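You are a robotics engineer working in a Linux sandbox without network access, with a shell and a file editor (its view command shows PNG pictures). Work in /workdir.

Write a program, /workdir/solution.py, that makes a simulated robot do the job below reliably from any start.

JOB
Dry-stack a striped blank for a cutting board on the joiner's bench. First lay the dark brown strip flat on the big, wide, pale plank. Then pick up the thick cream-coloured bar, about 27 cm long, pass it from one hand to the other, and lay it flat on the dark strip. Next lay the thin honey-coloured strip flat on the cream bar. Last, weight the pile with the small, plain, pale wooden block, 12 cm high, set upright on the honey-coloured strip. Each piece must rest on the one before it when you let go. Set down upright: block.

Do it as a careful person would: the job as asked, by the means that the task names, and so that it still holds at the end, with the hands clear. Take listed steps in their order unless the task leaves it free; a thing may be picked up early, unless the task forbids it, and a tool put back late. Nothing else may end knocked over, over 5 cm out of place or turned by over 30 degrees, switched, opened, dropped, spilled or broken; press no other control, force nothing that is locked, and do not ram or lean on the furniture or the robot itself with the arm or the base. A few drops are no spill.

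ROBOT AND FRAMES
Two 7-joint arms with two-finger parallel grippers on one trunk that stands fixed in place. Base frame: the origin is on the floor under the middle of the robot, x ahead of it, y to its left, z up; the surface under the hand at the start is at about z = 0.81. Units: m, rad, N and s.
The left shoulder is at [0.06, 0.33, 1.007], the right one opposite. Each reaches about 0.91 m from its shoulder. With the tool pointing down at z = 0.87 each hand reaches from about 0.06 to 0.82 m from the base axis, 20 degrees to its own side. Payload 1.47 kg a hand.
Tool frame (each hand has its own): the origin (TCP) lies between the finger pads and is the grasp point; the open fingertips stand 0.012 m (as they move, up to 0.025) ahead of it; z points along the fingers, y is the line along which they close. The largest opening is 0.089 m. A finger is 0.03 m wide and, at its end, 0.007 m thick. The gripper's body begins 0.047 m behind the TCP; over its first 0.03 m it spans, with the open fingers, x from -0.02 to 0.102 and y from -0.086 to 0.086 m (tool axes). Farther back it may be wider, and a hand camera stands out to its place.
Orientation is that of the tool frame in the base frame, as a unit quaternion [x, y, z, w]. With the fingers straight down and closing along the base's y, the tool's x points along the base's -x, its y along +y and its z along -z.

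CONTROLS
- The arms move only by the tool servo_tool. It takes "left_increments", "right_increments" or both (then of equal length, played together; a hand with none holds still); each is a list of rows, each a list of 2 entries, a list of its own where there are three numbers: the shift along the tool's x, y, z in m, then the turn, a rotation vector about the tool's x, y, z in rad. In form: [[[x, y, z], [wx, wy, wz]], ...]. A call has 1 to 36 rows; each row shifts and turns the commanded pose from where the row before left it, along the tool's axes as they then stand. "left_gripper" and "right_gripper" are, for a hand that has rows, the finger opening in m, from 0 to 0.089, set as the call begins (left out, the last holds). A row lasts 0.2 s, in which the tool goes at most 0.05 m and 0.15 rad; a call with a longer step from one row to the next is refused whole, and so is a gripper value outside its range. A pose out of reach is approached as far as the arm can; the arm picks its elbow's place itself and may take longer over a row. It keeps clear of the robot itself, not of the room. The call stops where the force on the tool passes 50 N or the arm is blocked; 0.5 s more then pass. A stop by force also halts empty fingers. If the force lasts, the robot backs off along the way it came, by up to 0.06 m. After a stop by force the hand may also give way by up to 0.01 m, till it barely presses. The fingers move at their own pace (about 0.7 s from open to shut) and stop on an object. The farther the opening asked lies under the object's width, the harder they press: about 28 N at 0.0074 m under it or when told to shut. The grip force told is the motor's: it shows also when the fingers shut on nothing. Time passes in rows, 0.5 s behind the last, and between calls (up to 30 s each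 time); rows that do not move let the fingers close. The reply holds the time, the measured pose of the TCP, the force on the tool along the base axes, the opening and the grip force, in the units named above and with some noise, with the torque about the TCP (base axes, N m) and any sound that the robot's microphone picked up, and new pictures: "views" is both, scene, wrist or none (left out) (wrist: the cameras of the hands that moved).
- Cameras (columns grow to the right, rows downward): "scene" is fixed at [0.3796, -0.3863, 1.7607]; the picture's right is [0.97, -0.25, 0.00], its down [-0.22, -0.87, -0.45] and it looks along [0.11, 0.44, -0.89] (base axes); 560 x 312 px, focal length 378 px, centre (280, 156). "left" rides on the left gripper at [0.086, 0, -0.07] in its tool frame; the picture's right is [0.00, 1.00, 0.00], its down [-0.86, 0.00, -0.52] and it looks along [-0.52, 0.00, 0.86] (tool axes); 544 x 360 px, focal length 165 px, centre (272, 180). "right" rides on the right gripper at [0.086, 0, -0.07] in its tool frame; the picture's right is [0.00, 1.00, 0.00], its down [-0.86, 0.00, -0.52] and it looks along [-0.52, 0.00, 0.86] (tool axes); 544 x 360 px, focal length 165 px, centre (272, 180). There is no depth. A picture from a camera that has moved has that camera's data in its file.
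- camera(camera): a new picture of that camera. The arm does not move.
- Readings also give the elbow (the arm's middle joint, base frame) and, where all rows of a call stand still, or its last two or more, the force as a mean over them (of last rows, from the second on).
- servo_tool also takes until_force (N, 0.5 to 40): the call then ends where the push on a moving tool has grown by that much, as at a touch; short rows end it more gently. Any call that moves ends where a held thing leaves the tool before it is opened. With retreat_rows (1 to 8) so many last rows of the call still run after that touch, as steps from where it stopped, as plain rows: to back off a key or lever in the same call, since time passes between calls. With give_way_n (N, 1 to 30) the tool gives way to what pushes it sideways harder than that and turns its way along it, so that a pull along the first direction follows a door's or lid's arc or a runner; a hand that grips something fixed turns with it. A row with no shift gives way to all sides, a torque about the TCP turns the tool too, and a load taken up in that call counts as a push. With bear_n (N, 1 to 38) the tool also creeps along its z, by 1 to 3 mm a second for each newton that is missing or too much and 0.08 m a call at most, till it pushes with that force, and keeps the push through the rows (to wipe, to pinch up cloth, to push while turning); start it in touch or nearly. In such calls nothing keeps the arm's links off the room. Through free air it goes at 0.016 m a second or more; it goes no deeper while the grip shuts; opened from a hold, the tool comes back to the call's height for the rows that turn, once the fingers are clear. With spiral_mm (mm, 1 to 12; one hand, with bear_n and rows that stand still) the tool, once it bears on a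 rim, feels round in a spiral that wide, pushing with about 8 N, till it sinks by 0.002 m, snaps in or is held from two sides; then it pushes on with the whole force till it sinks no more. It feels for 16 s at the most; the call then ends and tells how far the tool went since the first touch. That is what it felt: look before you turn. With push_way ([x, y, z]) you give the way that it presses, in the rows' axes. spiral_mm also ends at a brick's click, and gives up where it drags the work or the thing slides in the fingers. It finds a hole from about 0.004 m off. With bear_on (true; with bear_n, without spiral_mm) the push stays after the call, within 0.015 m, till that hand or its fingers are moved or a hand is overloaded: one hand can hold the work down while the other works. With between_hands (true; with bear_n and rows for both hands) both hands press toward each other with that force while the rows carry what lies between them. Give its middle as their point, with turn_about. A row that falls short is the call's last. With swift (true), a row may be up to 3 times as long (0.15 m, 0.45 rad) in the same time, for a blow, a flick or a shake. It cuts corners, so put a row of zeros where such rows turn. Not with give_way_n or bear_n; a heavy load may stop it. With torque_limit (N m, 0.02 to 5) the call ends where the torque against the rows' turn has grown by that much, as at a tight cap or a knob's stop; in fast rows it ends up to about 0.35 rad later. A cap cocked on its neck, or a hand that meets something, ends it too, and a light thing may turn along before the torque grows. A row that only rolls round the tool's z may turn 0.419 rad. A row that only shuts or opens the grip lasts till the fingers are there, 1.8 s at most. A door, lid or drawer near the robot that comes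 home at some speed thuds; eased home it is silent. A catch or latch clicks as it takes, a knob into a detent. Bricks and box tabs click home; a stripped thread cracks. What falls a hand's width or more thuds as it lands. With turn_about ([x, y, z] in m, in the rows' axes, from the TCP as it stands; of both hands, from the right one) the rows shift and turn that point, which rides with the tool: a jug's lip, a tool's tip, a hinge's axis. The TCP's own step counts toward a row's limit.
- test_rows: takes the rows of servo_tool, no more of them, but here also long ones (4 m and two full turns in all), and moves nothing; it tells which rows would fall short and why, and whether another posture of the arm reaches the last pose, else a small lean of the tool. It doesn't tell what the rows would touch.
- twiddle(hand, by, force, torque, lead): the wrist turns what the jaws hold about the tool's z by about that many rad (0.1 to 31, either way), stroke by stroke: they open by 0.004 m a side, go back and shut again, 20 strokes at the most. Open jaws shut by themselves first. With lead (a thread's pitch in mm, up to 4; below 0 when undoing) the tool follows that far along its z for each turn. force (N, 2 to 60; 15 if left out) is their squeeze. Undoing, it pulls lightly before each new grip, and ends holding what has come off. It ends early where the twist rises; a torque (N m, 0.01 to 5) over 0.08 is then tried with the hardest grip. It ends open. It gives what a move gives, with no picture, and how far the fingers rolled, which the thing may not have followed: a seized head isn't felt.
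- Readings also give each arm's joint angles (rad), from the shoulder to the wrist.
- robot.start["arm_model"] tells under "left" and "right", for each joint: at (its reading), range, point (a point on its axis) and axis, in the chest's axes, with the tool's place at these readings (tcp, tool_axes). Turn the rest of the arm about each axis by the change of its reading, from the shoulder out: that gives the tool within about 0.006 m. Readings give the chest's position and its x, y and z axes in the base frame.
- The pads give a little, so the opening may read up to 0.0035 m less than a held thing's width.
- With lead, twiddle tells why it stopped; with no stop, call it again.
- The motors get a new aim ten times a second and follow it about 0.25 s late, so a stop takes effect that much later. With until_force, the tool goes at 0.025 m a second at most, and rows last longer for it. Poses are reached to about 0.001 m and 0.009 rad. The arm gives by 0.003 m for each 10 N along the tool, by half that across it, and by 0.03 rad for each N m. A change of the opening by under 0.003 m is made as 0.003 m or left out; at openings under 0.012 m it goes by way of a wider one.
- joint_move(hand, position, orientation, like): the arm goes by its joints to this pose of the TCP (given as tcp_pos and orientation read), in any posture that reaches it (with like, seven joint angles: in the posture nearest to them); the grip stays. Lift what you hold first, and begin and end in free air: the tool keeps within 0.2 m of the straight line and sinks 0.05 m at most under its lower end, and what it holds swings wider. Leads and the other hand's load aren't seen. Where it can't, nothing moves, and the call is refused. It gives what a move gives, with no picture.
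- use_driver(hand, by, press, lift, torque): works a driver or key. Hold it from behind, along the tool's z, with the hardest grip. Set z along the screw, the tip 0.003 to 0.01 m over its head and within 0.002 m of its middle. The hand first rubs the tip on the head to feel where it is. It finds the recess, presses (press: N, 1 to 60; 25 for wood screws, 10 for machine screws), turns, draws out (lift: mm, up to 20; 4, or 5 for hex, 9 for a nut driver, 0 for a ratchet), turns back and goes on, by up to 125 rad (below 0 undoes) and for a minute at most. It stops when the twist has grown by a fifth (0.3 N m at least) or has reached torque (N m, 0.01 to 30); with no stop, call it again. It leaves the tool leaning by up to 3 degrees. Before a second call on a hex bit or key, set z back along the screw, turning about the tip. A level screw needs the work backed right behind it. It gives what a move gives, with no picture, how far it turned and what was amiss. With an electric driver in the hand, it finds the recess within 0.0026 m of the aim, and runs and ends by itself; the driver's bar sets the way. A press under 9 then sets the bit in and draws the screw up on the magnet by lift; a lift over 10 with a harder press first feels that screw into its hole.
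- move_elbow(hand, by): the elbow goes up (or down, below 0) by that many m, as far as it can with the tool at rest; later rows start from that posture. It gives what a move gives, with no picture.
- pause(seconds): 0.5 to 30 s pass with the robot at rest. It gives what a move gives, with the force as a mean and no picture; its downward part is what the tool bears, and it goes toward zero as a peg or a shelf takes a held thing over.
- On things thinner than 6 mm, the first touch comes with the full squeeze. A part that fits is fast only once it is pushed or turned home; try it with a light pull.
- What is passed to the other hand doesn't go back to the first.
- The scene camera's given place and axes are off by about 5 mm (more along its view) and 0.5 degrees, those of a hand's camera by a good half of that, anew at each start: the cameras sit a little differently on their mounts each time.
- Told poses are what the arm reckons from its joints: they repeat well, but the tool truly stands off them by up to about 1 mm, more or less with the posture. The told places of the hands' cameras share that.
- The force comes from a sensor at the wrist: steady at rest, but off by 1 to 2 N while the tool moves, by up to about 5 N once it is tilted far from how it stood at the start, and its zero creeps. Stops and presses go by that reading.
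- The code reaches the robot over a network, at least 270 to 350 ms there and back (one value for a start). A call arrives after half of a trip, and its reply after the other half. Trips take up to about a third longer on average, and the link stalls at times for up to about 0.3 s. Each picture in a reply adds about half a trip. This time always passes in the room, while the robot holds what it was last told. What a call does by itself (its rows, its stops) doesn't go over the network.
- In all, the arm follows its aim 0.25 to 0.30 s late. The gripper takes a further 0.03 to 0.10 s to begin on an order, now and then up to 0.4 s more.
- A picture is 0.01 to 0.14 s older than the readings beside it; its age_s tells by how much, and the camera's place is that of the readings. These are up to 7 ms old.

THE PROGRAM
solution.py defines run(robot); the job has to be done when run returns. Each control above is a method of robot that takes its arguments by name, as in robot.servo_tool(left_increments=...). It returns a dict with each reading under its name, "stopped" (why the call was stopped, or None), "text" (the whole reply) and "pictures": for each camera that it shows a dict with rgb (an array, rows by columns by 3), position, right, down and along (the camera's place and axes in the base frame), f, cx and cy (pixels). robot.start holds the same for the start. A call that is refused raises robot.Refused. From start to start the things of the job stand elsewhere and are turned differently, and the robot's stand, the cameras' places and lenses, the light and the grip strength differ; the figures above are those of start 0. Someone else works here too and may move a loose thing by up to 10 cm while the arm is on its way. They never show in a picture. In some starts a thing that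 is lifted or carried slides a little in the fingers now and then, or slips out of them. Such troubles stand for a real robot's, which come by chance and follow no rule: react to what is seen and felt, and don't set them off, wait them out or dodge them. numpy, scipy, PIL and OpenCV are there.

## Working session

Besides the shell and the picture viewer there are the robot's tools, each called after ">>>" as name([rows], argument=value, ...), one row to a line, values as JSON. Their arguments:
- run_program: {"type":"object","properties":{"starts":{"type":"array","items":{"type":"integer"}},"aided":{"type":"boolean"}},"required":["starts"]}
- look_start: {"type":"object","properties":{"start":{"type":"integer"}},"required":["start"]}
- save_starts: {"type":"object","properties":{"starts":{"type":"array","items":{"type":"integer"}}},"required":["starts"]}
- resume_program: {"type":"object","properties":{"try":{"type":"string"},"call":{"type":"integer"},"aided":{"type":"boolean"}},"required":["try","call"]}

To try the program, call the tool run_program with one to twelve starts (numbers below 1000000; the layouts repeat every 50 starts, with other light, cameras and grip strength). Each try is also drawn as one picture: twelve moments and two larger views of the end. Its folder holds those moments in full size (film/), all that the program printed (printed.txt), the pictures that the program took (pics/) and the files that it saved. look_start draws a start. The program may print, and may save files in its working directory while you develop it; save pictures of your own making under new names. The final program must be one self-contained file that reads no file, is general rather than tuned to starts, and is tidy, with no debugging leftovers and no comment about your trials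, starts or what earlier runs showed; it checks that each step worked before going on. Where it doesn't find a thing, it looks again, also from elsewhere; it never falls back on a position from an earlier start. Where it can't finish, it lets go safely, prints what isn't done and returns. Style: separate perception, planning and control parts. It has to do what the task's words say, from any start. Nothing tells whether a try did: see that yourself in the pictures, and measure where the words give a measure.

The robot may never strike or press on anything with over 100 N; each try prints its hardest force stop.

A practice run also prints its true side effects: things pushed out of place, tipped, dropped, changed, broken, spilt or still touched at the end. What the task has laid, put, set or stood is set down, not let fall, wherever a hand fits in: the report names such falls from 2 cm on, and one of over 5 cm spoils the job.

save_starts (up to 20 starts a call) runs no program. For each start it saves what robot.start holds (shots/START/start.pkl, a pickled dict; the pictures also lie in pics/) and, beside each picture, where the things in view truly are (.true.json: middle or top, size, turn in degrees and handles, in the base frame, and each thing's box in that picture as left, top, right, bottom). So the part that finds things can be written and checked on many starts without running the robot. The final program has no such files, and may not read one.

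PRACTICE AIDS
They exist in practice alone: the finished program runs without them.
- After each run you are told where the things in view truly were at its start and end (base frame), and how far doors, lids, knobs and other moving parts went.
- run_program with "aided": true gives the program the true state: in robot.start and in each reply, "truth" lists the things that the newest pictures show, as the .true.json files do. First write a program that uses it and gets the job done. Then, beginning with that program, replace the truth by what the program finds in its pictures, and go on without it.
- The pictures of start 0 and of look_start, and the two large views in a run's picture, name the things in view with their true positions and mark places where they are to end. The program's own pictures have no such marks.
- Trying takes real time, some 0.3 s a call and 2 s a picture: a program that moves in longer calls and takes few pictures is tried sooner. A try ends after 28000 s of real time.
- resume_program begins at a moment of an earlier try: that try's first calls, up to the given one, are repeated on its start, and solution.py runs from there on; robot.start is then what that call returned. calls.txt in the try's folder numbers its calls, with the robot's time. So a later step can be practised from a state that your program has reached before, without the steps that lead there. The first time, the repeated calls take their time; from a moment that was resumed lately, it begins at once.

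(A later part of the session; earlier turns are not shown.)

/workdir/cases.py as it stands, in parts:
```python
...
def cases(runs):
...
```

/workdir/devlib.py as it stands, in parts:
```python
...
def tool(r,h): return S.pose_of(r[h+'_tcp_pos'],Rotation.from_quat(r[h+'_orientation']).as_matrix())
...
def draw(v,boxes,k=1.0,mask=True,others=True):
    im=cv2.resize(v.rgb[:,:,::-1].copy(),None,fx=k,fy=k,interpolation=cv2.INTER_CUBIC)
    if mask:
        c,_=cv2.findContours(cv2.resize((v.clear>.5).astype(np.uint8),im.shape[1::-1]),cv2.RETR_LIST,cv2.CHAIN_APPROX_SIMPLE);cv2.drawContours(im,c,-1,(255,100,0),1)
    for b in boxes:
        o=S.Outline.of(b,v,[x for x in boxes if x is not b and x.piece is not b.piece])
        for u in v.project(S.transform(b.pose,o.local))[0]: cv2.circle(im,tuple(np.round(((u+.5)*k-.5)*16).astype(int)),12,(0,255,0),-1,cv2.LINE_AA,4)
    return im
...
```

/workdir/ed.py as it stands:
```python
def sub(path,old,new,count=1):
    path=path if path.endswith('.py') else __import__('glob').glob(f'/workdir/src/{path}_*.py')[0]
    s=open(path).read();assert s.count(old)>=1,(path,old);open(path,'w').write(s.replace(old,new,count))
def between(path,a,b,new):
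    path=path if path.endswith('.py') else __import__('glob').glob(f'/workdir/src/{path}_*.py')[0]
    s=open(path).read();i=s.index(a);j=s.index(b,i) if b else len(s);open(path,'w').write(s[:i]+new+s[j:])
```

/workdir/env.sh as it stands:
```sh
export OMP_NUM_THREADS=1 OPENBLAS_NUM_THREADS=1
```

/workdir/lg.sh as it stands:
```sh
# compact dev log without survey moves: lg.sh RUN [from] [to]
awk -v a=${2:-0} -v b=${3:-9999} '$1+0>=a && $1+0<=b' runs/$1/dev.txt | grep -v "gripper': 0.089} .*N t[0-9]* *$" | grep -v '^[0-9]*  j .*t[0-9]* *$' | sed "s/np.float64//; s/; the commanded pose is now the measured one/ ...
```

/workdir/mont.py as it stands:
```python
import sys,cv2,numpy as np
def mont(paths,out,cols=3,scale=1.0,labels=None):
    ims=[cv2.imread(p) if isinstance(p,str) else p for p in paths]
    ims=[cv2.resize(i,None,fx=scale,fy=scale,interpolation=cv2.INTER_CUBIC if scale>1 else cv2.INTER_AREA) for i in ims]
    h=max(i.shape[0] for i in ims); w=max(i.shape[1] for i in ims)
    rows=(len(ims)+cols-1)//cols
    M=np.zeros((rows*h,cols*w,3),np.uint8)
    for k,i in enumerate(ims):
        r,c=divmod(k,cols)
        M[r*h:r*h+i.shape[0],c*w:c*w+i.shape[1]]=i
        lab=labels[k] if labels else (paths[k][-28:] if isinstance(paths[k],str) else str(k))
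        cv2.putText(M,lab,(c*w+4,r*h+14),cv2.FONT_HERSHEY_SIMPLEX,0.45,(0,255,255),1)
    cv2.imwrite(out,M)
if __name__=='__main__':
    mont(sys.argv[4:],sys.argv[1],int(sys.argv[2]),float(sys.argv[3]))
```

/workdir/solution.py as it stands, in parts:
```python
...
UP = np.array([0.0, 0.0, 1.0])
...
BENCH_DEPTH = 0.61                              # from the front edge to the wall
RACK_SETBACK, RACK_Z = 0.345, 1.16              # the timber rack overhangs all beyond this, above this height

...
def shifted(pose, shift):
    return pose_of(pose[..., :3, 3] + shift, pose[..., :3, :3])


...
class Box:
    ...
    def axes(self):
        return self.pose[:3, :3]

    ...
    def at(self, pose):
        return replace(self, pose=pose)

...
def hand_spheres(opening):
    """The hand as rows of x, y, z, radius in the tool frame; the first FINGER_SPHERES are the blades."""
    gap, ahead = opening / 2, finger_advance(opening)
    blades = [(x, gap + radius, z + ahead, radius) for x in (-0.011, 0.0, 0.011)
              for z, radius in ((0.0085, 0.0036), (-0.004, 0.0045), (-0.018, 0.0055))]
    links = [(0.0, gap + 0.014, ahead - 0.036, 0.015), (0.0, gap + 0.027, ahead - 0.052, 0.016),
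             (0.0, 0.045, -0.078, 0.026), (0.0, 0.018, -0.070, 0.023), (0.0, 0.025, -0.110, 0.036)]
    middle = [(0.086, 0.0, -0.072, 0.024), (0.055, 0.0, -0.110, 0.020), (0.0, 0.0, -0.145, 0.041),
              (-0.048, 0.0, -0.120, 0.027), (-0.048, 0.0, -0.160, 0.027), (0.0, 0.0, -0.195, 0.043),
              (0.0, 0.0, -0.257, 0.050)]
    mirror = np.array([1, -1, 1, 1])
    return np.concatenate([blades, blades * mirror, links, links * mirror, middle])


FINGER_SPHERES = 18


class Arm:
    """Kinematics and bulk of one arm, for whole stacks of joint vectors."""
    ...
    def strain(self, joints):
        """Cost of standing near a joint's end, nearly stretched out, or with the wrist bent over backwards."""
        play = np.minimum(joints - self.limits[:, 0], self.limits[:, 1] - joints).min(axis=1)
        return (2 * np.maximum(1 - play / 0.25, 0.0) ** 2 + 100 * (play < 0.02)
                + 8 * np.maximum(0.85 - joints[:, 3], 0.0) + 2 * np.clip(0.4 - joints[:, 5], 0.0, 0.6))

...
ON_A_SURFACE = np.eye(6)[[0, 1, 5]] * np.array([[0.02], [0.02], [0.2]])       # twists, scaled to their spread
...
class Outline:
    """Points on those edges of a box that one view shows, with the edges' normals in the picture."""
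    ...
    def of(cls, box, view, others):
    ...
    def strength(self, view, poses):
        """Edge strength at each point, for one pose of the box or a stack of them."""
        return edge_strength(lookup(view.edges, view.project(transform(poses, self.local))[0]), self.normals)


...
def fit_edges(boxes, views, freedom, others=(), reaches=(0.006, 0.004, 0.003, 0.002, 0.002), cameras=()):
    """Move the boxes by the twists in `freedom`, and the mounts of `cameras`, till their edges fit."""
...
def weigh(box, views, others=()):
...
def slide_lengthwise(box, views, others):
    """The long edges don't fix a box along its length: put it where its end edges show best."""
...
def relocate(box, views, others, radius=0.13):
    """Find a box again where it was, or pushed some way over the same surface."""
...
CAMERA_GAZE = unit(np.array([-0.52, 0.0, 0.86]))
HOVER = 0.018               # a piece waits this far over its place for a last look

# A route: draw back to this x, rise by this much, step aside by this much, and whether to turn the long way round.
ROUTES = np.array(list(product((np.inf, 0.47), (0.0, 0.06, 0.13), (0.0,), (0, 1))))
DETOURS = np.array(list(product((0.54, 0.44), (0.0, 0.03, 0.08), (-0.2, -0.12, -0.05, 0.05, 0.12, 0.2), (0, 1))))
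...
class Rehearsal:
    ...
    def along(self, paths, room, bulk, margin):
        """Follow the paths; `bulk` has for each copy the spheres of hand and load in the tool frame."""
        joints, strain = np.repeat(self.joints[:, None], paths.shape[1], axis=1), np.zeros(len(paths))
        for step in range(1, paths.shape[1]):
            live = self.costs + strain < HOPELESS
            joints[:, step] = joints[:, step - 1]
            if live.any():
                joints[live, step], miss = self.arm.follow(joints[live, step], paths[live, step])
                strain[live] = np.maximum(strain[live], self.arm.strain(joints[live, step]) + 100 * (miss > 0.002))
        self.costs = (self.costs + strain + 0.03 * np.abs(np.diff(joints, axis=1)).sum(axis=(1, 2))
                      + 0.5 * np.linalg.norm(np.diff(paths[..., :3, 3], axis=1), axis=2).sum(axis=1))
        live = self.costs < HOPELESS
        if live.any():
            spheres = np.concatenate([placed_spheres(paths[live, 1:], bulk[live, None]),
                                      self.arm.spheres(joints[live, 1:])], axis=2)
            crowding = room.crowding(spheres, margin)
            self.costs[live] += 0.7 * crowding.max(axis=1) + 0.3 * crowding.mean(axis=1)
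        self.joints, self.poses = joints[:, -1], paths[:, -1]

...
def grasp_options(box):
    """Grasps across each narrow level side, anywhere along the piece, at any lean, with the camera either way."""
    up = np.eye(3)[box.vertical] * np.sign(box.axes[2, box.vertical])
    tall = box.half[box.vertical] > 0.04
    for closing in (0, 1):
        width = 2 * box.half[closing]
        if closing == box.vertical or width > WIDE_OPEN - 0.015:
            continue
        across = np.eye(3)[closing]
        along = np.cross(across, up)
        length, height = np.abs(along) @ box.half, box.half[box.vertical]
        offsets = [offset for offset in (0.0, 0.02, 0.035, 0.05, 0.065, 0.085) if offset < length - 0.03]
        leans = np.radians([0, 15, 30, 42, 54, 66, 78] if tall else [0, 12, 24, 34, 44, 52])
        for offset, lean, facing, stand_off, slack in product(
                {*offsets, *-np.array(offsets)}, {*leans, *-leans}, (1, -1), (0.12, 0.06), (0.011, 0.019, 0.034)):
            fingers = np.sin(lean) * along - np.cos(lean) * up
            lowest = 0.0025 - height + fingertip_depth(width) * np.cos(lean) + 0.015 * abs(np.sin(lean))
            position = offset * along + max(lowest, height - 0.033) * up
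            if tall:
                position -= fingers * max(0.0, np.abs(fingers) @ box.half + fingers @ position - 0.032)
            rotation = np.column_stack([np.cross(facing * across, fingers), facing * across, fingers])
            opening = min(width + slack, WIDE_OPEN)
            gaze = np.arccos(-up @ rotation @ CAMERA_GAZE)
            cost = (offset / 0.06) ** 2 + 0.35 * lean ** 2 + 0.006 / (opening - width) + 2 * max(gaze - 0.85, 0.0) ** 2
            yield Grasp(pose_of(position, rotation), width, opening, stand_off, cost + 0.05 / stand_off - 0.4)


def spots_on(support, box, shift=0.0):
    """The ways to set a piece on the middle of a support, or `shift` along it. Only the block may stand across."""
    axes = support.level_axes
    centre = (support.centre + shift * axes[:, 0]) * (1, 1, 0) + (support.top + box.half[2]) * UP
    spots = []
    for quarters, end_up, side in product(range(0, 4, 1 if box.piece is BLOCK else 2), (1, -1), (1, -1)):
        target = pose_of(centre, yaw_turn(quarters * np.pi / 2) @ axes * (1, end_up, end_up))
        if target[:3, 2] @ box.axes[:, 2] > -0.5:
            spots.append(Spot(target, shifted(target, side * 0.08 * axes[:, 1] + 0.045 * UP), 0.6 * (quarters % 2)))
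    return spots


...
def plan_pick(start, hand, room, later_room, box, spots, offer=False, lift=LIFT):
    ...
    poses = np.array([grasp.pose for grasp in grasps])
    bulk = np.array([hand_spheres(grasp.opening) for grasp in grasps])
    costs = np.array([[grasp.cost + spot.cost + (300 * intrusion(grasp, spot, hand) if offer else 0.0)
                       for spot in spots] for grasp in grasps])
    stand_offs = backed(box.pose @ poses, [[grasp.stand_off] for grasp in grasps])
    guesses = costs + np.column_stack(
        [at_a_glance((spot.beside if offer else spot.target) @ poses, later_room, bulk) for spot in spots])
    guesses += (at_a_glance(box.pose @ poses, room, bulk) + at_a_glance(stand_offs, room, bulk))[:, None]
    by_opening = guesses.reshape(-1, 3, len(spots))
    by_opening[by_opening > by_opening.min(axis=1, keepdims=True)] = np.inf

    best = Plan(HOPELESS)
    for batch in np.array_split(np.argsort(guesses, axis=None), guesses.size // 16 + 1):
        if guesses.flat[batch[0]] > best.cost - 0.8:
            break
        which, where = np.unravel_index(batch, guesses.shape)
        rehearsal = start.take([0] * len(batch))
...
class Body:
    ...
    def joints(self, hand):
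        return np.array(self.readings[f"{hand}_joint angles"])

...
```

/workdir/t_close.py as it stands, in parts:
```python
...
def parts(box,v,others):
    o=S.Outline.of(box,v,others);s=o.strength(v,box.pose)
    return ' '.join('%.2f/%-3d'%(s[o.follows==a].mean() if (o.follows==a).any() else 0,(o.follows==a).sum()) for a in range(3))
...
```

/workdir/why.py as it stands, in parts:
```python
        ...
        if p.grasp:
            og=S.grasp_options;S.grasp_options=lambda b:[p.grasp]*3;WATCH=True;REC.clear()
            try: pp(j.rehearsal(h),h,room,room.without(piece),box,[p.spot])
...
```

```bash
cd /workdir && grep -n "def slide_lengthwise" -A32 solution.py; cat cases.py t_slide.py devlib.py t_close.py show.py
```

```text
604:def slide_lengthwise(box, views, others):
605-    """The long edges don't fix a box along its length: put it where its end edges show best."""
606-    shifts = np.arange(-0.03, 0.0301, 0.001)
607-    poses = shifted(box.pose, shifts[:, None] * box.axes[:, np.argmax(box.half)])
608-    total = -np.abs(shifts)
609-    for view in views:
610-        outline = Outline.of(box, view, others)
611-        total += outline.strength(view, poses)[:, outline.follows != np.argmax(box.half)].sum(axis=1)
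612-    return box.at(poses[np.argmax(total)])
613-
614-
615-def refine(box, views, others, freedom=ON_A_SURFACE):
616-    box, = fit_edges([box], views, freedom, others, reaches=(0.006, 0.004, 0.003))
617-    if box.vertical != np.argmax(box.half):
618-        box = slide_lengthwise(box, views, others)
619-    return fit_edges([box], views, freedom, others, reaches=(0.003, 0.002, 0.002))[0]
620-
621-
622-def best_of(boxes, views, others):
623-    """The box that the pictures bear out best, and its evidence."""
624-    return max(((box, weigh(box, views, others)) for box in boxes), key=lambda pair: pair[1].score)
625-
626-
627-def search(piece, views, others, area=BENCH_AREA, attitude=np.eye(3), floor=BENCH_Z, count=5):
628-    candidates = top_face_candidates(piece, attitude, floor, views, area, others, count)
629-    return best_of([refine(box, views, others) for box in candidates], views, others)
630-
631-
632-def find_pieces(views, cameras):
633-    """Search the bench for all pieces, the plainest first; each one found sharpens the camera mounts."""
634-    balance_white(views)
635-    found = []
636-    for piece in PILE:
"""Close-up cases from aided logs: (run, index, piece, held hand or None, views, truth boxes)."""
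from t_close import *
import re
def cases(runs):
    for run in runs:
        L,V,cams=calibrated(run)
        for line in open(f'runs/{run}/dev.txt'):
            m=re.match(r'(\d+) (check_grip (left|right)|relocate (dark strip|cream bar|honey strip|block) [123]v)',line)
            if not m: continue
            i=int(m[1]);idx=[i]
            if i not in V: continue
            while idx[0]-1 in V and len(idx)<2: idx.insert(0,idx[0]-1)
            vs=[V[k]() for k in idx];T={}
            for k in range(i+1):
                for t in L[k][2].get('truth') or []: T[t['name']]=t
            tb=true_boxes(T.values());h=m[3]
            if h: piece=min(S.PILE[1:],key=lambda p:tb[p].distance(tool(vs[-1].state,h)[None,:3,3])[0])
            else: piece=[p for p in S.PILE if p.name==m[4]][0]
            tilt=[t.get('tilt') for n,t in T.items() if NAMES.get(n) is piece][0]
            yield run[4:],i,piece,h,vs,tb,tilt
from cases import *
import itertools
C=[];last=None
for run,i,piece,h,vs,tb,tilt in cases(['006_start16','008_start3','008_start9','008_start14','008_start22']):
    if piece is S.BLOCK or tilt>2 or (run=='start16' and i<190 and i>70): continue
    C.append((run,i,piece,h,vs,tb))
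print(len(C))
def trial(show):
    bad=0;n=0;E=[]
    for run,i,piece,h,vs,tb in C:
        b=tb[piece];oth=[x for x in tb.values() if x is not b];o=[]
        fr=S.IN_THE_JAWS@np.kron(np.eye(2),tool(vs[-1].state,h)[:3,:3].T) if h else S.ON_A_SURFACE
        for d in (0,.016,-.016,.08,-.08) if h else (0,.016,-.016):
            r=S.refine(b.at(S.shifted(b.pose,d*b.axes[:,0])),vs,oth,fr,.11 if h else .03);o.append((r.centre-b.centre)@b.axes[:,0]*1e3)
        o=np.array(o);bad+=(np.abs(o)>8).sum();n+=len(o);E.append(abs(o[0]))
        if show and np.abs(o).max()>8: print(run,i,piece.name,h,len(vs),o.round())
    return bad,n,(np.array(E)>8).sum(),np.median(E).round(1)
print(trial(True))
for p in [(1,.5,.6,6,8),(1,1,.6,3,8),(1,1,.6,10,8),(1,1,.5,6,8),(1,1,.6,6,3),(.5,1,.6,6,8)]:
    S.SIDEW,S.TINTW,S.CUT,S.ENDW,S.PRIOR=p;print(p,trial(False))
import glob,pickle,importlib,types,sys,numpy as np,cv2
from scipy.spatial.transform import Rotation
def load():
    m=types.ModuleType('S');sys.modules['S']=m
    src=''.join(open(f).read() for f in sorted(glob.glob('/workdir/src/*.py')))
    open('/workdir/all_src.py','w').write(src)
    exec(compile(src,'/workdir/all_src.py','exec'),m.__dict__);return m
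S=load()
NAMES={'maple plank':S.PLANK,'walnut strip':S.WALNUT,'maple offcut':S.BAR,'oak strip':S.OAK,'beech block':S.BLOCK}
def true_boxes(things):
    o={}
    for t in things:
        if t['name'] in NAMES:
            p=NAMES[t['name']];o[p]=S.Box(p,S.pose_of(t['centre'],S.yaw_turn(np.radians(t['yaw']+(90 if p is S.BLOCK else 0)))))
    return o
def tool(r,h): return S.pose_of(r[h+'_tcp_pos'],Rotation.from_quat(r[h+'_orientation']).as_matrix())
def views_of(L,start=True):
    st=L[0][1];arms={h:S.Arm(h,st) for h in S.HANDS};cams={h:S.Camera() for h in S.HANDS};V=[]
    for tag,r in L[0 if start else 1:]:
        for h in S.HANDS:
            if h in r.get('pictures',{}):
                o=S.OTHER[h]
                sp=np.concatenate([arms[o].spheres(np.array(r[o+'_joint angles'])),S.placed_spheres(tool(r,o),S.hand_spheres(r[o+'_opening']))])
                v=S.View(cams[h],r['pictures'][h],tool(r,h),r[h+'_opening'],sp);v.rgb=r['pictures'][h]['rgb'];v.hand=h;V.append(v)
    return V,cams
def draw(v,boxes,k=1.0,mask=True,others=True):
    im=cv2.resize(v.rgb[:,:,::-1].copy(),None,fx=k,fy=k,interpolation=cv2.INTER_CUBIC)
    if mask:
        c,_=cv2.findContours(cv2.resize((v.clear>.5).astype(np.uint8),im.shape[1::-1]),cv2.RETR_LIST,cv2.CHAIN_APPROX_SIMPLE);cv2.drawContours(im,c,-1,(255,100,0),1)
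    for b in boxes:
        o=S.Outline.of(b,v,[x for x in boxes if x is not b and x.piece is not b.piece])
        for u in v.project(S.transform(b.pose,o.local))[0]: cv2.circle(im,tuple(np.round(((u+.5)*k-.5)*16).astype(int)),12,(0,255,0),-1,cv2.LINE_AA,4)
    return im
def err(b,t):
    a=np.degrees(np.arctan2(b.axes[1,0],b.axes[0,0])-np.arctan2(t.axes[1,0],t.axes[0,0]));a=(a+90)%180-90
    return '(%5.1f %5.1f %4.1f)'%(*((b.centre-t.centre)[:2]*1e3),a)

def fitted(n,pat='runs/005_start%d'):
    L=pickle.load(open(pat%n+'/log.pkl','rb'));V,cams=views_of(L,False)
    P,M,W=pickle.load(open(pat%n+'/fit.pkl','rb'))
    for c,m,w in zip(cams.values(),M,W): c.mount=m;c.white=w
    return L,V,[S.Box(p,x) for p,x in zip(S.PILE,P)]
def draw_map(Hm,things,k=4):
    im=cv2.applyColorMap(np.uint8(np.clip((Hm-S.BENCH_Z)/0.2*255,0,255)),cv2.COLORMAP_JET)*(Hm>0)[...,None].astype(np.uint8)
    im=cv2.resize(im,None,fx=k,fy=k,interpolation=cv2.INTER_NEAREST)
    for t in things:
        if 'size' not in t or t['centre'][2]>1.1 or t['centre'][2]<0.8: continue
        c=np.array([[a*t['size'][0]/2,b*t['size'][1]/2,0] for a,b in ((-1,-1),(-1,1),(1,1),(1,-1))])@S.yaw_turn(np.radians(t['yaw'])).T+t['centre']
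        cv2.polylines(im,[np.int32((c-S.Clutter.CORNER)[:,[1,0]]/0.01*k)],True,(255,255,255),1)
    return np.ascontiguousarray(im[::-1,::-1])
def load_log(run):
    L=pickle.load(open(f'runs/{run}/log.pkl','rb'))
    for _,_,r in L:
        for p in r.get('pictures',{}).values():
            if p['rgb'].ndim<3: p['rgb']=cv2.imdecode(p['rgb'],1)
    return L
def log_views(L):
    """index -> View, plus cameras; each view has .truth (boxes) and .state"""
    st=L[0][2];arms={h:S.Arm(h,st) for h in S.HANDS};cams={h:S.Camera() for h in S.HANDS};V={};r=st
    for i,(name,k,rep) in enumerate(L):
        if name!='camera': r=rep
        if name=='camera':
            h=k['camera'];o=S.OTHER[h]
            V[i]=(lambda h=h,o=o,r=r,rep=rep:_mk(cams,arms,h,o,r,rep))
    return V,cams
def _mk(cams,arms,h,o,r,rep):
    sp=np.concatenate([arms[o].spheres(np.array(r[o+'_joint angles'])),S.placed_spheres(tool(r,o),S.hand_spheres(r[o+'_opening']))])
    v=S.View(cams[h],rep['pictures'][h],tool(r,h),min(r[h+'_opening'],.089),sp);v.rgb=rep['pictures'][h]['rgb'];v.hand=h;v.state=r;v.things=rep.get('truth') or [];v.truth=true_boxes(v.things);return v
"""Evidence of true and displaced beliefs in logged single views."""
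from devlib import *
rng=np.random.default_rng(0)
def calibrated(run):
    L=load_log(run);V,cams=log_views(L);idx=sorted(V)
    f=f'runs/{run}/cal.pkl'
    first=[V[i]() for i in idx[:12]]
    if not __import__('os').path.exists(f):
        S.find_pieces(first,list(cams.values()));pickle.dump([c.mount for c in cams.values()],open(f,'wb'))
    for c,m in zip(cams.values(),pickle.load(open(f,'rb'))): c.mount=m
    S.balance_white(first)
    return L,V,cams
def parts(box,v,others):
    o=S.Outline.of(box,v,others);s=o.strength(v,box.pose)
    return ' '.join('%.2f/%-3d'%(s[o.follows==a].mean() if (o.follows==a).any() else 0,(o.follows==a).sum()) for a in range(3))
if __name__=='__main__':
    run=sys.argv[1];L,V,cams=calibrated(run);piece=getattr(S,sys.argv[2])
    for i in map(int,sys.argv[3:]):
        v=V[i]();tb=v.truth;b=tb[piece];oth=[x for x in tb.values() if x is not b]
        f,=S.fit_edges([b],[v],S.ON_A_SURFACE,oth);e=S.weigh(f,[v],oth)
        r,e2=S.relocate(b,[v],oth)
        print(i,'true',err(f,b),parts(f,v,oth),'e%.2f t%.2f s%.2f'%(e.edges,e.tint,e.seen),'| reloc',err(r,b),'%.2f'%e2.score)
        o=[]
        for d in ((.05,0),(-.05,0),(0,.05),(0,-.025),(.03,.03)):
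            g=b.at(S.shifted(b.pose,b.axes@(*d,0)));f,=S.fit_edges([g],[v],S.ON_A_SURFACE,oth);e=S.weigh(f,[v],oth);o.append('e%.2f t%.2f'%(e.edges,e.tint))
        print('      ghosts',*o,sep=' | ')
from devlib import *
from mont import mont
T=[];N=[]
for a in sys.argv[2:]:
    if '_' in a: L=load_log(a);continue
    T.append(list(L[int(a)][2]['pictures'].values())[0]['rgb'][...,::-1].copy());N.append(a)
mont(T,'v/a.png',3 if len(T)>4 else 2,float(sys.argv[1]),labels=N)
```

View /workdir/start0/pics/000_scene.png

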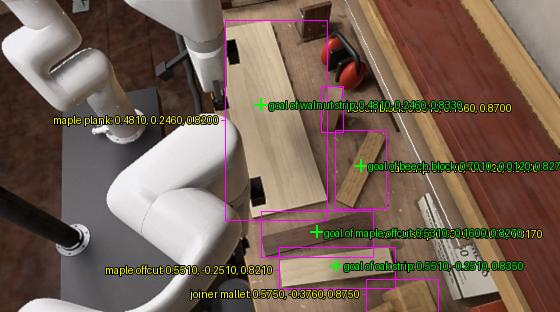

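```bash
cd /workdir && sh lg.sh 008_start22 | head -150; ls runs/008_start22
```

```text
28 find_pieces err(0.2 -0.4 0.0 | 0.5) e0.60 t0.96 s0.99 =0.60; err(-0.6 0.3 0.0 | 0.0) tilt 0.0/0 e0.50 t0.80 s1.00 =0.50; err(-0.4 -0.1 0.0 | 0.4) tilt 0.0/0 e0.52 t0.95 s1.00 =0.52; err(-
28 bench_front 0.288 [0.1s]
28 plan_pick dark strip left 1.4 w50+34 off+0 lean12 camU [4.5s]
28 plan_pick dark strip right 1.1 w50+34 off+0 lean0 cam- [1.5s]
29 . r 19 [ 0.463 -0.21 0.954] F [-0.2 0.1 0. ] op 0.0888 0N t86 
30 relocate dark strip 1v moved 17.4 err(-17.9 0.3 0.0 | 0.0) e0.46 t0.75 s1.00 =0.46 [0.3s]
30 ## Setback: the dark strip is not where it was.
32 . r 8 [ 0.462 -0.21 1.025] F [-0.2 0.1 0.1] op 0.0888 0N t90 
64 relocate plank 12v moved 0.5 err(-0.3 -0.3 0.0 | 0.5) e0.61 t0.96 s1.00 =0.61 [2.5s]
64 relocate block 12v moved 0.6 err(-0.9 0.4 0.0 | 0.9) e0.45 t0.94 s1.00 =0.45 [1.0s]
64 relocate honey strip 12v moved 0.4 err(-1.3 0.3 0.0 | -0.1) e0.47 t0.90 s1.00 =0.47 [1.3s]
64 relocate cream bar 12v moved 0.3 err(-0.7 -0.2 0.0 | 0.4) e0.53 t0.95 s1.00 =0.53 [1.4s]
64 relocate dark strip 12v moved 0.2 err(-0.6 0.3 0.0 | 0.1) e0.51 t0.81 s1.00 =0.51 [1.3s]
64 plan_pick dark strip left 1.4 w50+34 off+0 lean12 camU [3.8s]
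64 plan_pick dark strip right 1.1 w50+34 off+0 lean0 cam- [1.3s]
65 . r 19 [ 0.464 -0.21 0.955] F [-0.1 0. 0.2] op 0.0888 0N t168 
66 relocate dark strip 1v moved 0.5 err(-0.2 0.5 0.0 | 0.0) e0.54 t0.80 s1.00 =0.54 [0.5s]
67 . r 8 {g: (0.084)} [ 0.463 -0.21 0.89 ] F [-0.2 -0.1 0.3] op 0.0840 0N t171 
68 nudged dark strip moved 0.3 err(-0.2 0.2 0.0 | 0.1) e0.49 t0.59 s0.84 =0.43 [0.0s]
69 . r 3 [ 0.463 -0.21 0.886] F [-0.3 -0.2 0.3] op 0.0840 0N t173 
70 TRUTH dark strip [0.463, -0.21, 0.817] 0.0 -> [0.552, -0.218, 0.817] 0.0 0
70 . r 15 {'until_force': 5.0} [ 0.463 -0.21 0.835] F [-0.2 -0.1 0.2] op 0.0840 0N t177 
71 TRUTH dark strip [0.552, -0.218, 0.817] 0.0 -> [0.552, -0.211, 0.817] 0.0 0
71 . r 1 {g: 0.035} [ 0.463 -0.21 0.835] F [ 0.1 -0.8 1.1] op 0.0500 25N t179 
72 . r 7 [ 0.462 -0.21 0.861] F [-0.1 0.1 -1.1] op 0.0500 25N t181 
73 check_grip right err(-89.5 0.2 0.5 | -0.1) tilt 0.4/0 e0.39 t0.27 s0.46 =0.21 [0.0s]
73 plan_put 0.5 [0.2s]
74 . r 23 [0.307 0.181 0.901] F [ 0.2 0.1 -0.7] op 0.0500 25N t187 
76 check_grip right err(-1.2 -88.9 5.5 | 0.2) tilt 3.4/4 e0.44 t0.48 s0.43 =0.32 [0.0s]
76 relocate plank 2v moved 1.3 err(0.4 0.7 0.0 | 0.6) e0.71 t0.67 s0.48 =0.67 [1.3s]
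77 . r 10 [0.389 0.179 0.873] F [-0.4 -0.1 -0.8] op 0.0500 25N t193 
78 check_grip right err(-0.9 -89.1 0.7 | -0.3) tilt 0.3/1 e0.48 t0.47 s0.43 =0.35 [0.0s]
79 . r 4 [0.388 0.179 0.862] F [ 0.1 -0.2 -0.9] op 0.0500 25N t195 
80 . r 14 {'until_force': 5.0} [0.388 0.18 0.856] F [-0.2 0.4 -0.1] op 0.0500 25N t198 stopped in row 12 (right hand): TOUCH; the commanded pose now lies on the row's line, as far along as t
81 . r 1 {g: 0.07200000000000001} [0.388 0.179 0.856] F [-0.2 0.2 0.3] op 0.0724 0N t199 
82 . r 13 [0.387 0.174 0.976] F [-0.1 0. 0.1] op 0.0724 0N t203 
87 relocate plank 3v moved 1.3 err(-0.7 0.2 0.0 | 0.4) e0.62 t0.89 s0.80 =0.62 [1.8s]
87 relocate dark strip 3v moved 89.0 err(-0.7 0.0 0.0 | -0.2) e0.60 t0.94 s0.96 =0.60 [0.5s]
87 ## The dark strip is laid.
87 plan_pick cream bar left 3.6 w60+29 off-65 lean34 camU [1.4s]
87 plan_pick cream bar right 1.9 w60+29 off-35 lean24 camU [1.5s]
88 . r 10 [ 0.351 -0.32 0.947] F [0. 0.1 0.5] op 0.0888 0N t219 
89 relocate cream bar 1v moved 0.5 err(-0.5 -0.0 0.0 | 0.2) e0.65 t0.88 s1.00 =0.65 [0.5s]
91 nudged cream bar moved 0.3 err(-0.4 0.2 0.0 | 0.3) e0.63 t0.79 s1.00 =0.63 [0.0s]
92 . r 3 [ 0.38 -0.317 0.883] F [-0.1 -0.1 0.3] op 0.0888 0N t225 
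93 . r 15 {'until_force': 5.0} [ 0.4 -0.315 0.838] F [-0.1 -0.2 0.4] op 0.0888 0N t228 
94 . r 1 {g: 0.045} [ 0.4 -0.315 0.838] F [ 0.2 -0.3 0.6] op 0.0600 25N t230 
95 . r 7 [ 0.4 -0.315 0.864] F [ 0. -0.3 -2.3] op 0.0600 24N t232 
96 check_grip right err(-0.7 0.1 1.2 | 0.2) tilt 0.2/0 e0.45 t0.68 s0.80 =0.44 [0.0s]
96 plan_put 0.7 [0.1s]
97 . r 27 [ 0.355 -0.039 0.89 ] F [-0.4 -0.3 -2. ] op 0.0600 25N t239 
98 . r 27 [0.309 0.235 0.915] F [-0.3 -0.5 -2.6] op 0.0600 24N t245 
100 check_grip right err(-0.2 -1.3 7.1 | -0.2) tilt 0.7/3 e0.38 t0.53 s0.65 =0.31 [0.0s]
100 plan_pick cream bar left 1.2 w60+29 off+20 lean53 camT [0.7s]
101 . l 10 [0.309 0.385 0.988] F [ 1. 1.4 -2.6] op 0.0888 0N t250 
103 check_grip right err(-1.0 -0.8 6.9 | -0.2) tilt 1.4/3 e0.45 t0.62 s0.66 =0.42 [0.0s]
106 check_grip right err(-1.2 15.1 5.6 | 0.2) tilt 1.8/3 e0.29 t0.60 s0.82 =0.26 [0.0s]
107 . l 4 [0.306 0.346 0.944] F [ 1. 1.3 -2.6] op 0.0888 0N t257 
108 . l 15 {'until_force': 5.0} [0.306 0.305 0.914] F [ 0.9 1.4 -2.8] op 0.0888 0N t260 
109 . l 1 {g: 0.045} [0.307 0.306 0.914] F [ 2.7 2.3 -2.6] op 0.0600 25N t262 
110 . r 1 {g: 0.08199999999999999} [0.308 0.236 0.915] F [-0.2 0. 0.2] op 0.0816 0N t263 
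111 . r 13 [0.308 0.187 1.025] F [0.1 0.1 0.3] op 0.0816 0N t267 
113 plan_put 0.2 [0.1s]
114 . l 3 [0.308 0.29 0.916] F [ 0.7 1.5 -5.4] op 0.0600 26N t278 
116 check_grip left err(-0.2 16.4 3.4 | -0.9) tilt 0.1/2 e0.47 t0.72 s0.47 =0.45 [0.0s]
116 relocate plank 2v moved 0.7 err(-1.1 0.7 0.0 | 0.3) e0.62 t0.93 s0.48 =0.61 [1.3s]
116 relocate dark strip 2v moved 2.1 err(-2.1 1.6 0.0 | -0.0) e0.48 t0.66 s0.47 =0.45 [0.4s]
117 . l 9 [0.388 0.291 0.892] F [ 0.6 1.2 -5.3] op 0.0600 25N t283 
118 check_grip left err(-0.4 17.6 1.8 | 0.1) tilt 0.3/2 e0.30 t0.80 s0.46 =0.29 [0.0s]
119 . l 4 [0.387 0.288 0.88 ] F [ 0.7 1.8 -4.6] op 0.0600 25N t286 
120 . l 14 {'until_force': 5.0} [0.387 0.288 0.878] F [ 0.6 2. -3.5] op 0.0600 25N t288 stopped in row 6 (left hand): TOUCH; the commanded pose now lies on the row's line, as far along as th
121 . l 1 {g: 0.08199999999999999} [0.387 0.288 0.878] F [ 0.9 1.6 -2.8] op 0.0816 0N t289 
122 . l 13 [0.386 0.383 0.952] F [ 0.5 1.4 -2.9] op 0.0816 0N t292 
127 relocate plank 3v moved 0.3 err(-0.9 0.6 0.0 | 0.4) e0.67 t0.88 s0.97 =0.67 [1.8s]
127 relocate cream bar 3v moved 16.8 err(0.5 0.8 0.0 | -0.5) e0.46 t0.91 s1.00 =0.46 [0.6s]
127 ## The cream bar is laid.
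127 plan_pick honey strip left 2.9 w50+34 off-50 lean34 camT [0.9s]
127 plan_pick honey strip right 1.6 w50+34 off+0 lean52 camT [1.1s]
128 . r 18 [ 0.633 -0.064 0.911] F [-0.2 0.3 0.3] op 0.0884 0N t307 
129 relocate honey strip 1v moved 1.4 err(-0.3 -0.7 0.0 | -0.1) e0.62 t0.80 s1.00 =0.62 [0.3s]
130 . r 8 {g: (0.084)} [ 0.636 -0.014 0.873] F [-0.1 0.1 0.1] op 0.0836 0N t311 
131 nudged honey strip moved 0.4 err(0.1 -0.6 0.0 | 0.1) e0.60 t0.75 s0.79 =0.60 [0.0s]
132 . r 3 [ 0.637 -0.01 0.869] F [ 0. -0.1 0.2] op 0.0836 0N t313 
133 . r 15 {'until_force': 5.0} [0.638 0.03 0.838] F [-0.2 -0.1 0.2] op 0.0836 0N t316 
134 . r 1 {g: 0.035} [0.638 0.03 0.838] F [-0.3 -0.1 0.4] op 0.0500 25N t318 
135 . r 7 [0.638 0.03 0.864] F [ 0.1 0.2 -1.1] op 0.0500 25N t320 
136 check_grip right err(-0.1 -0.5 1.6 | -0.1) tilt 0.7/0 e0.56 t0.61 s0.39 =0.46 [0.0s]
136 plan_put 0.5 [0.1s]
137 . r 16 [0.467 0.254 0.937] F [ 0.1 0. -0.8] op 0.0500 25N t325 
139 check_grip right err(-1.3 0.7 4.1 | -0.5) tilt 1.5/1 e0.52 t0.60 s0.39 =0.42 [0.0s]
139 relocate plank 2v moved 2.7 err(-3.5 0.5 0.0 | -0.0) e0.67 t0.83 s0.41 =0.61 [1.3s]
139 relocate cream bar 2v moved 1.4 err(-0.8 0.8 0.0 | -0.7) e0.47 t0.80 s0.45 =0.45 [0.4s]
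140 . r 10 [0.388 0.253 0.909] F [ 0. 0.1 -0.8] op 0.0500 24N t331 
141 check_grip right err(-0.2 0.2 2.5 | -0.4) tilt 0.5/2 e0.69 t0.56 s0.39 =0.53 [0.0s]
142 . r 4 [0.387 0.253 0.898] F [-0.1 -0.1 -1. ] op 0.0500 25N t333 
143 . r 14 {'until_force': 5.0} [0.387 0.253 0.894] F [-0.5 0. 0.5] op 0.0500 24N t336 stopped in row 9 (right hand): TOUCH; the commanded pose now lies on the row's line, as far along as th
144 . r 1 {g: 0.07200000000000001} [0.387 0.253 0.894] F [-0.1 0.1 0.2] op 0.0724 0N t337 
145 . r 13 [0.388 0.156 0.965] F [-0.2 0.1 0.1] op 0.0724 0N t341 
150 relocate plank 3v moved 3.2 err(-0.6 0.4 0.0 | 0.5) e0.66 t0.85 s0.60 =0.66 [1.9s]
150 relocate honey strip 3v moved 0.8 err(0.4 -0.8 0.0 | 0.4) e0.58 t0.75 s1.00 =0.58 [0.5s]
150 ## The honey strip is laid.
150 plan_pick block left 8.3 w40+19 off+13 lean54 camT [0.5s]
150 plan_pick block right 25.0 None [0.1s]
151 . l 16 [0.665 0.201 0.976] F [-0.2 0.4 -3.1] op 0.0884 0N t356 
152 relocate block 1v moved 0.8 err(-0.6 0.6 0.0 | -0.2) e0.48 t0.93 s1.00 =0.48 [0.3s]
153 . l 8 {g: (0.059)} [0.692 0.155 0.938] F [ 0.1 0.4 -3.2] op 0.0584 0N t359 
154 nudged block moved 0.6 err(-0.7 -0.1 0.0 | -0.1) e0.54 t0.92 s1.00 =0.54 [0.0s]
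155 . l 3 [0.693 0.15 0.935] F [-0.1 0.5 -2.9] op 0.0584 0N t361 
156 . l 15 {'until_force': 5.0} [0.712 0.116 0.907] F [ 0.2 0.4 -3.1] op 0.0584 0N t365 
157 . l 1 {g: 0.025} [0.713 0.116 0.907] F [ 0.6 -0.1 -2.9] op 0.0400 25N t367 
158 . l 7 [0.713 0.116 0.932] F [-0.3 0. -5.5] op 0.0400 25N t369 
159 check_grip left err(0.1 -1.3 -1.7 | -0.1) tilt 1.2/0 e0.63 t0.91 s0.53 =0.63 [0.0s]
159 plan_put 1.0 [0.1s]
160 . l 20 [0.307 0.266 1.024] F [ 0.8 1.4 -5.1] op 0.0400 25N t375 
162 check_grip left err(-1.2 -2.1 -0.1 | -0.3) tilt 0.2/1 e0.54 t0.78 s0.53 =0.54 [0.0s]
162 relocate plank 2v moved 0.5 err(-0.7 0.4 0.0 | 0.4) e0.63 t0.91 s0.50 =0.63 [1.4s]
162 relocate honey strip 2v moved 5.6 err(5.3 0.9 0.0 | -1.6) e0.56 t0.88 s0.36 =0.48 [0.5s]
163 . l 10 [0.394 0.268 0.994] F [ 0.8 1.4 -5.4] op 0.0400 24N t381 
164 check_grip left err(-0.9 -1.8 -1.4 | -0.2) tilt 0.1/1 e0.37 t0.86 s0.53 =0.37 [0.0s]
165 . l 4 [0.394 0.269 0.986] F [ 1. 1.4 -5.3] op 0.0400 24N t383 
166 . l 15 {'until_force': 5.0} [0.393 0.27 0.977] F [ 0.6 1.6 -3. ] op 0.0400 25N t386 stopped in row 12 (left hand): TOUCH; the commanded pose now lies on the row's line, as far along as t
167 . l 1 {g: 0.062} [0.393 0.268 0.977] F [ 0.8 1.5 -3.1] op 0.0616 0N t387 
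168 . l 13 [0.397 0.364 1.049] F [ 0.8 1.5 -2.9] op 0.0616 0N t391 
173 relocate plank 3v moved 0.3 err(-0.9 0.4 0.0 | 0.3) e0.64 t0.88 s0.92 =0.64 [1.7s]
173 relocate block 3v moved 3.3 err(-0.4 0.1 0.0 | -0.5) e0.51 t0.88 s1.00 =0.51 [0.4s]
173 ## The block is laid.
173 cpu 79
cal.pkl
calls.txt
dev.txt
film
film.png
log.pkl
pics
printed.txt
solution.py
```

```bash
cd /workdir && cp -r src v/src_ctx3 && python3 - <<'E'
from ed import *
sub('00','RACK_SETBACK, RACK_Z = 0.345, 1.16 ','RACK_SETBACK, RACK_Z = 0.335, 1.16 ')
sub('10','''    blades = [(x, gap + radius, z + ahead, radius) for x in (-0.011, 0.0, 0.011)
              for z, radius in ((0.0085, 0.0036), (-0.004, 0.0045), (-0.018, 0.0055))]
''','''    blades = [(edge * (0.015 - radius), gap + radius, z + ahead, radius) for edge in (-1, 0, 1)
              for z, radius in ((0.0084, 0.0036), (-0.001, 0.0062), (-0.016, 0.008))]
''')
sub('10','''    """The hand as rows of x, y, z, radius in the tool frame; the first FINGER_SPHERES are the blades."""''','''    """The hand as rows of x, y, z, radius in the tool frame."""''')
sub('10','''FINGER_SPHERES = 18


''','')
sub('30','''self.arm.strain(joints[live, step]) + 100 * (miss > 0.002))''','''
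                                          self.arm.strain(joints[live, step]) + 2000 * np.maximum(miss - 0.002, 0.0))''')
sub('30','strain[live] = np.maximum(strain[live], \n','strain[live] = np.maximum(strain[live],\n')
sub('30','(0.0, 0.06, 0.13), (0.0,), (0, 1)','(0.0, 0.03, 0.07, 0.13), (0.0,), (0, 1)')
sub('30','''(0.12, 0.06), (0.011, 0.019, 0.034)):''','''(0.12, 0.06), SLACKS):''')
sub('30','guesses.reshape(-1, 3, len(spots))','guesses.reshape(-1, len(SLACKS), len(spots))')
sub('30','''HOVER = 0.018 ''','''SLACKS = (0.008, 0.013, 0.021, 0.034)       # by how much the fingers may be wider open than a piece is wide
HOVER = 0.018 ''')
sub('30','+ 0.045 * UP), 0.6','+ 0.03 * UP), 0.6')
sub('why.py','[p.grasp]*3','[p.grasp]*len(S.SLACKS)')
between('20','def slide_lengthwise','def best_of','''def slide_lengthwise(box, views, others):
    """The long edges don't fix a strip along its length: put it where its end edges show best."""
    shifts = np.arange(-0.03, 0.0301, 0.001)
    poses = shifted(box.pose, shifts[:, None] * box.axes[:, np.argmax(box.half)])
    total = -np.abs(shifts)
    for view in views:
        outline = Outline.of(box, view, others)
        total += outline.strength(view, poses)[:, outline.follows != np.argmax(box.half)].sum(axis=1)
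    return box.at(poses[np.argmax(total)])


def refine(box, views, others, freedom=ON_A_SURFACE):
    box, = fit_edges([box], views, freedom, others, reaches=(0.006, 0.004, 0.003))
    if box.vertical != np.argmax(box.half):
        box = slide_lengthwise(box, views, others)
    return fit_edges([box], views, freedom, others, reaches=(0.003, 0.002, 0.002))[0]


''')
E
grep -n FINGER_SPHERES src/*.py *.py | grep -v all_src | grep -v solution.py; . ./env.sh; cat > t_grip.py <<'E'
from cases import *
for run,i,piece,h,vs,tb,tilt in cases(['006_start16','008_start3','008_start9','008_start14','008_start22']):
    if not h or tb[piece].bottom>0.845: continue
    b=tb[piece];oth=[x for x in tb.values() if x is not b];T=tool(vs[-1].state,h);vs=vs[-1:]
    off=(T[:3,3]-b.centre)@b.axes[:,0]
    o=[]
    for d in (0,off,-.05,.05):
        g=b.at(S.shifted(b.pose,d*b.axes[:,0]));r,e=S.relocate(g,vs,oth);o.append('%+.0f->%+.0f(%.2f/%.2f)'%(d*1e3,(r.centre-b.centre)@b.axes[:,0]*1e3,e.score,S.weigh(S.refine(g,vs,oth),vs,oth).score))
    print(run,i,piece.name,h,'lean %.0f'%np.degrees(np.arccos(-T[2,2])),*o)
E
python3 t_grip.py
```

```text
start16 199 dark strip right lean 0 +0->-0(0.37/0.37) -7->-7(0.37/0.37) -50->-10(0.37/0.23) +50->-7(0.37/0.29)
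start16 221 cream bar right lean 24 +0->+0(0.37/0.37) -50->+0(0.37/0.23) -50->+0(0.37/0.22) +50->+0(0.37/0.22)
start16 260 honey strip right lean 34 +0->+0(0.53/0.53) -36->+0(0.53/0.29) -50->+0(0.53/0.29) +50->+25(0.52/0.52)
start3 37 dark strip right lean 0 +0->-0(0.22/0.22) -4->-4(0.23/0.23) -50->-18(0.22/0.18) +50->+25(0.21/0.21)
start3 121 dark strip right lean 0 +0->-0(0.22/0.22) +4->+4(0.23/0.23) -50->-28(0.24/0.24) +50->+34(0.20/0.14)
start9 37 dark strip right lean 0 +0->+0(0.28/0.28) +1->+1(0.27/0.27) -50->-29(0.27/0.27) +50->+32(0.26/0.26)
start9 60 cream bar left lean 24 +0->-0(0.17/0.17) +35->+48(0.24/0.24) -50->-61(0.19/0.19) +50->+48(0.24/0.24)
start14 37 dark strip right lean 0 +0->-0(0.23/0.23) -2->-2(0.22/0.22) -50->-56(0.20/0.20) +50->+21(0.22/0.22)
start14 60 cream bar left lean 24 +0->-1(0.19/0.15) +32->+59(0.25/0.25) -50->-46(0.14/0.14) +50->+60(0.25/0.25)
start14 101 honey strip right lean 34 +0->+6(0.11/0.11) -85->-114(0.04/0.04) -50->-12(0.09/0.09) +50->+32(0.10/0.10)
start22 73 dark strip right lean 0 +0->-3(0.25/0.25) -90->-37(0.27/0.20) -50->-37(0.27/0.27) +50->+70(0.26/0.26)
start22 96 cream bar right lean 24 +0->-0(0.31/0.31) -35->-0(0.30/0.21) -50->-0(0.31/0.17) +50->-0(0.31/0.22)
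start22 136 honey strip right lean 52 +0->+0(0.45/0.45) -0->+0(0.45/0.45) -50->+0(0.45/0.22) +50->+0(0.45/0.26)
start22 159 block left lean 54 +0->-0(0.54/0.54) +13->-0(0.54/0.26) -50->-0(0.54/0.12) +50->-0(0.54/0.07)
```

```bash
cd /workdir && . ./env.sh; cat > t_grip2.py <<'E'
from cases import *
from mont import mont
T=[];N=[]
for run,i,piece,h,vs,tb,tilt in cases(['008_start3','008_start9','008_start14','008_start22']):
    if not h or tb[piece].bottom>0.845 or (run,i) not in [('start3',37),('start9',60),('start14',101),('start22',73),('start14',60),('start22',96)]: continue
    b=tb[piece];oth=[x for x in tb.values() if x is not b];v=vs[-1]
    print(run,i,parts(b,v,oth),S.weigh(b,[v],oth),tilt)
    T.append(draw(v,[b]));N.append(f'{run} {i}')
mont(T,'v/a.png',3,1,labels=N)
E
python3 t_grip2.py
```

```text
start3 37 0.33/38  0.00/0   0.00/0   Evidence(edges=np.float64(0.3192461278861468), tint=np.float32(0.3500407), seen=np.float64(0.3918918918918919)) 0
start9 60 0.19/49  0.24/8   0.00/0   Evidence(edges=np.float64(0.19346714495866232), tint=np.float32(0.36187765), seen=np.float64(0.6891891891891891)) 0
start14 60 0.25/48  0.24/7   0.00/0   Evidence(edges=np.float64(0.23718075178630682), tint=np.float32(0.31852105), seen=np.float64(0.6486486486486487)) 0
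start14 101 0.23/16  0.20/5   0.00/0   Evidence(edges=np.float64(0.1982340550250998), tint=np.float32(0.36202276), seen=np.float64(0.24242424242424243)) 0
start22 73 0.54/24  0.17/6   0.00/0   Evidence(edges=np.float64(0.39298629829854936), tint=np.float32(0.24775405), seen=np.float64(0.3783783783783784)) 0
start22 96 0.23/49  0.20/14  0.46/1   Evidence(edges=np.float64(0.21632702661701017), tint=np.float32(0.67403245), seen=np.float64(0.7972972972972973)) 0
```

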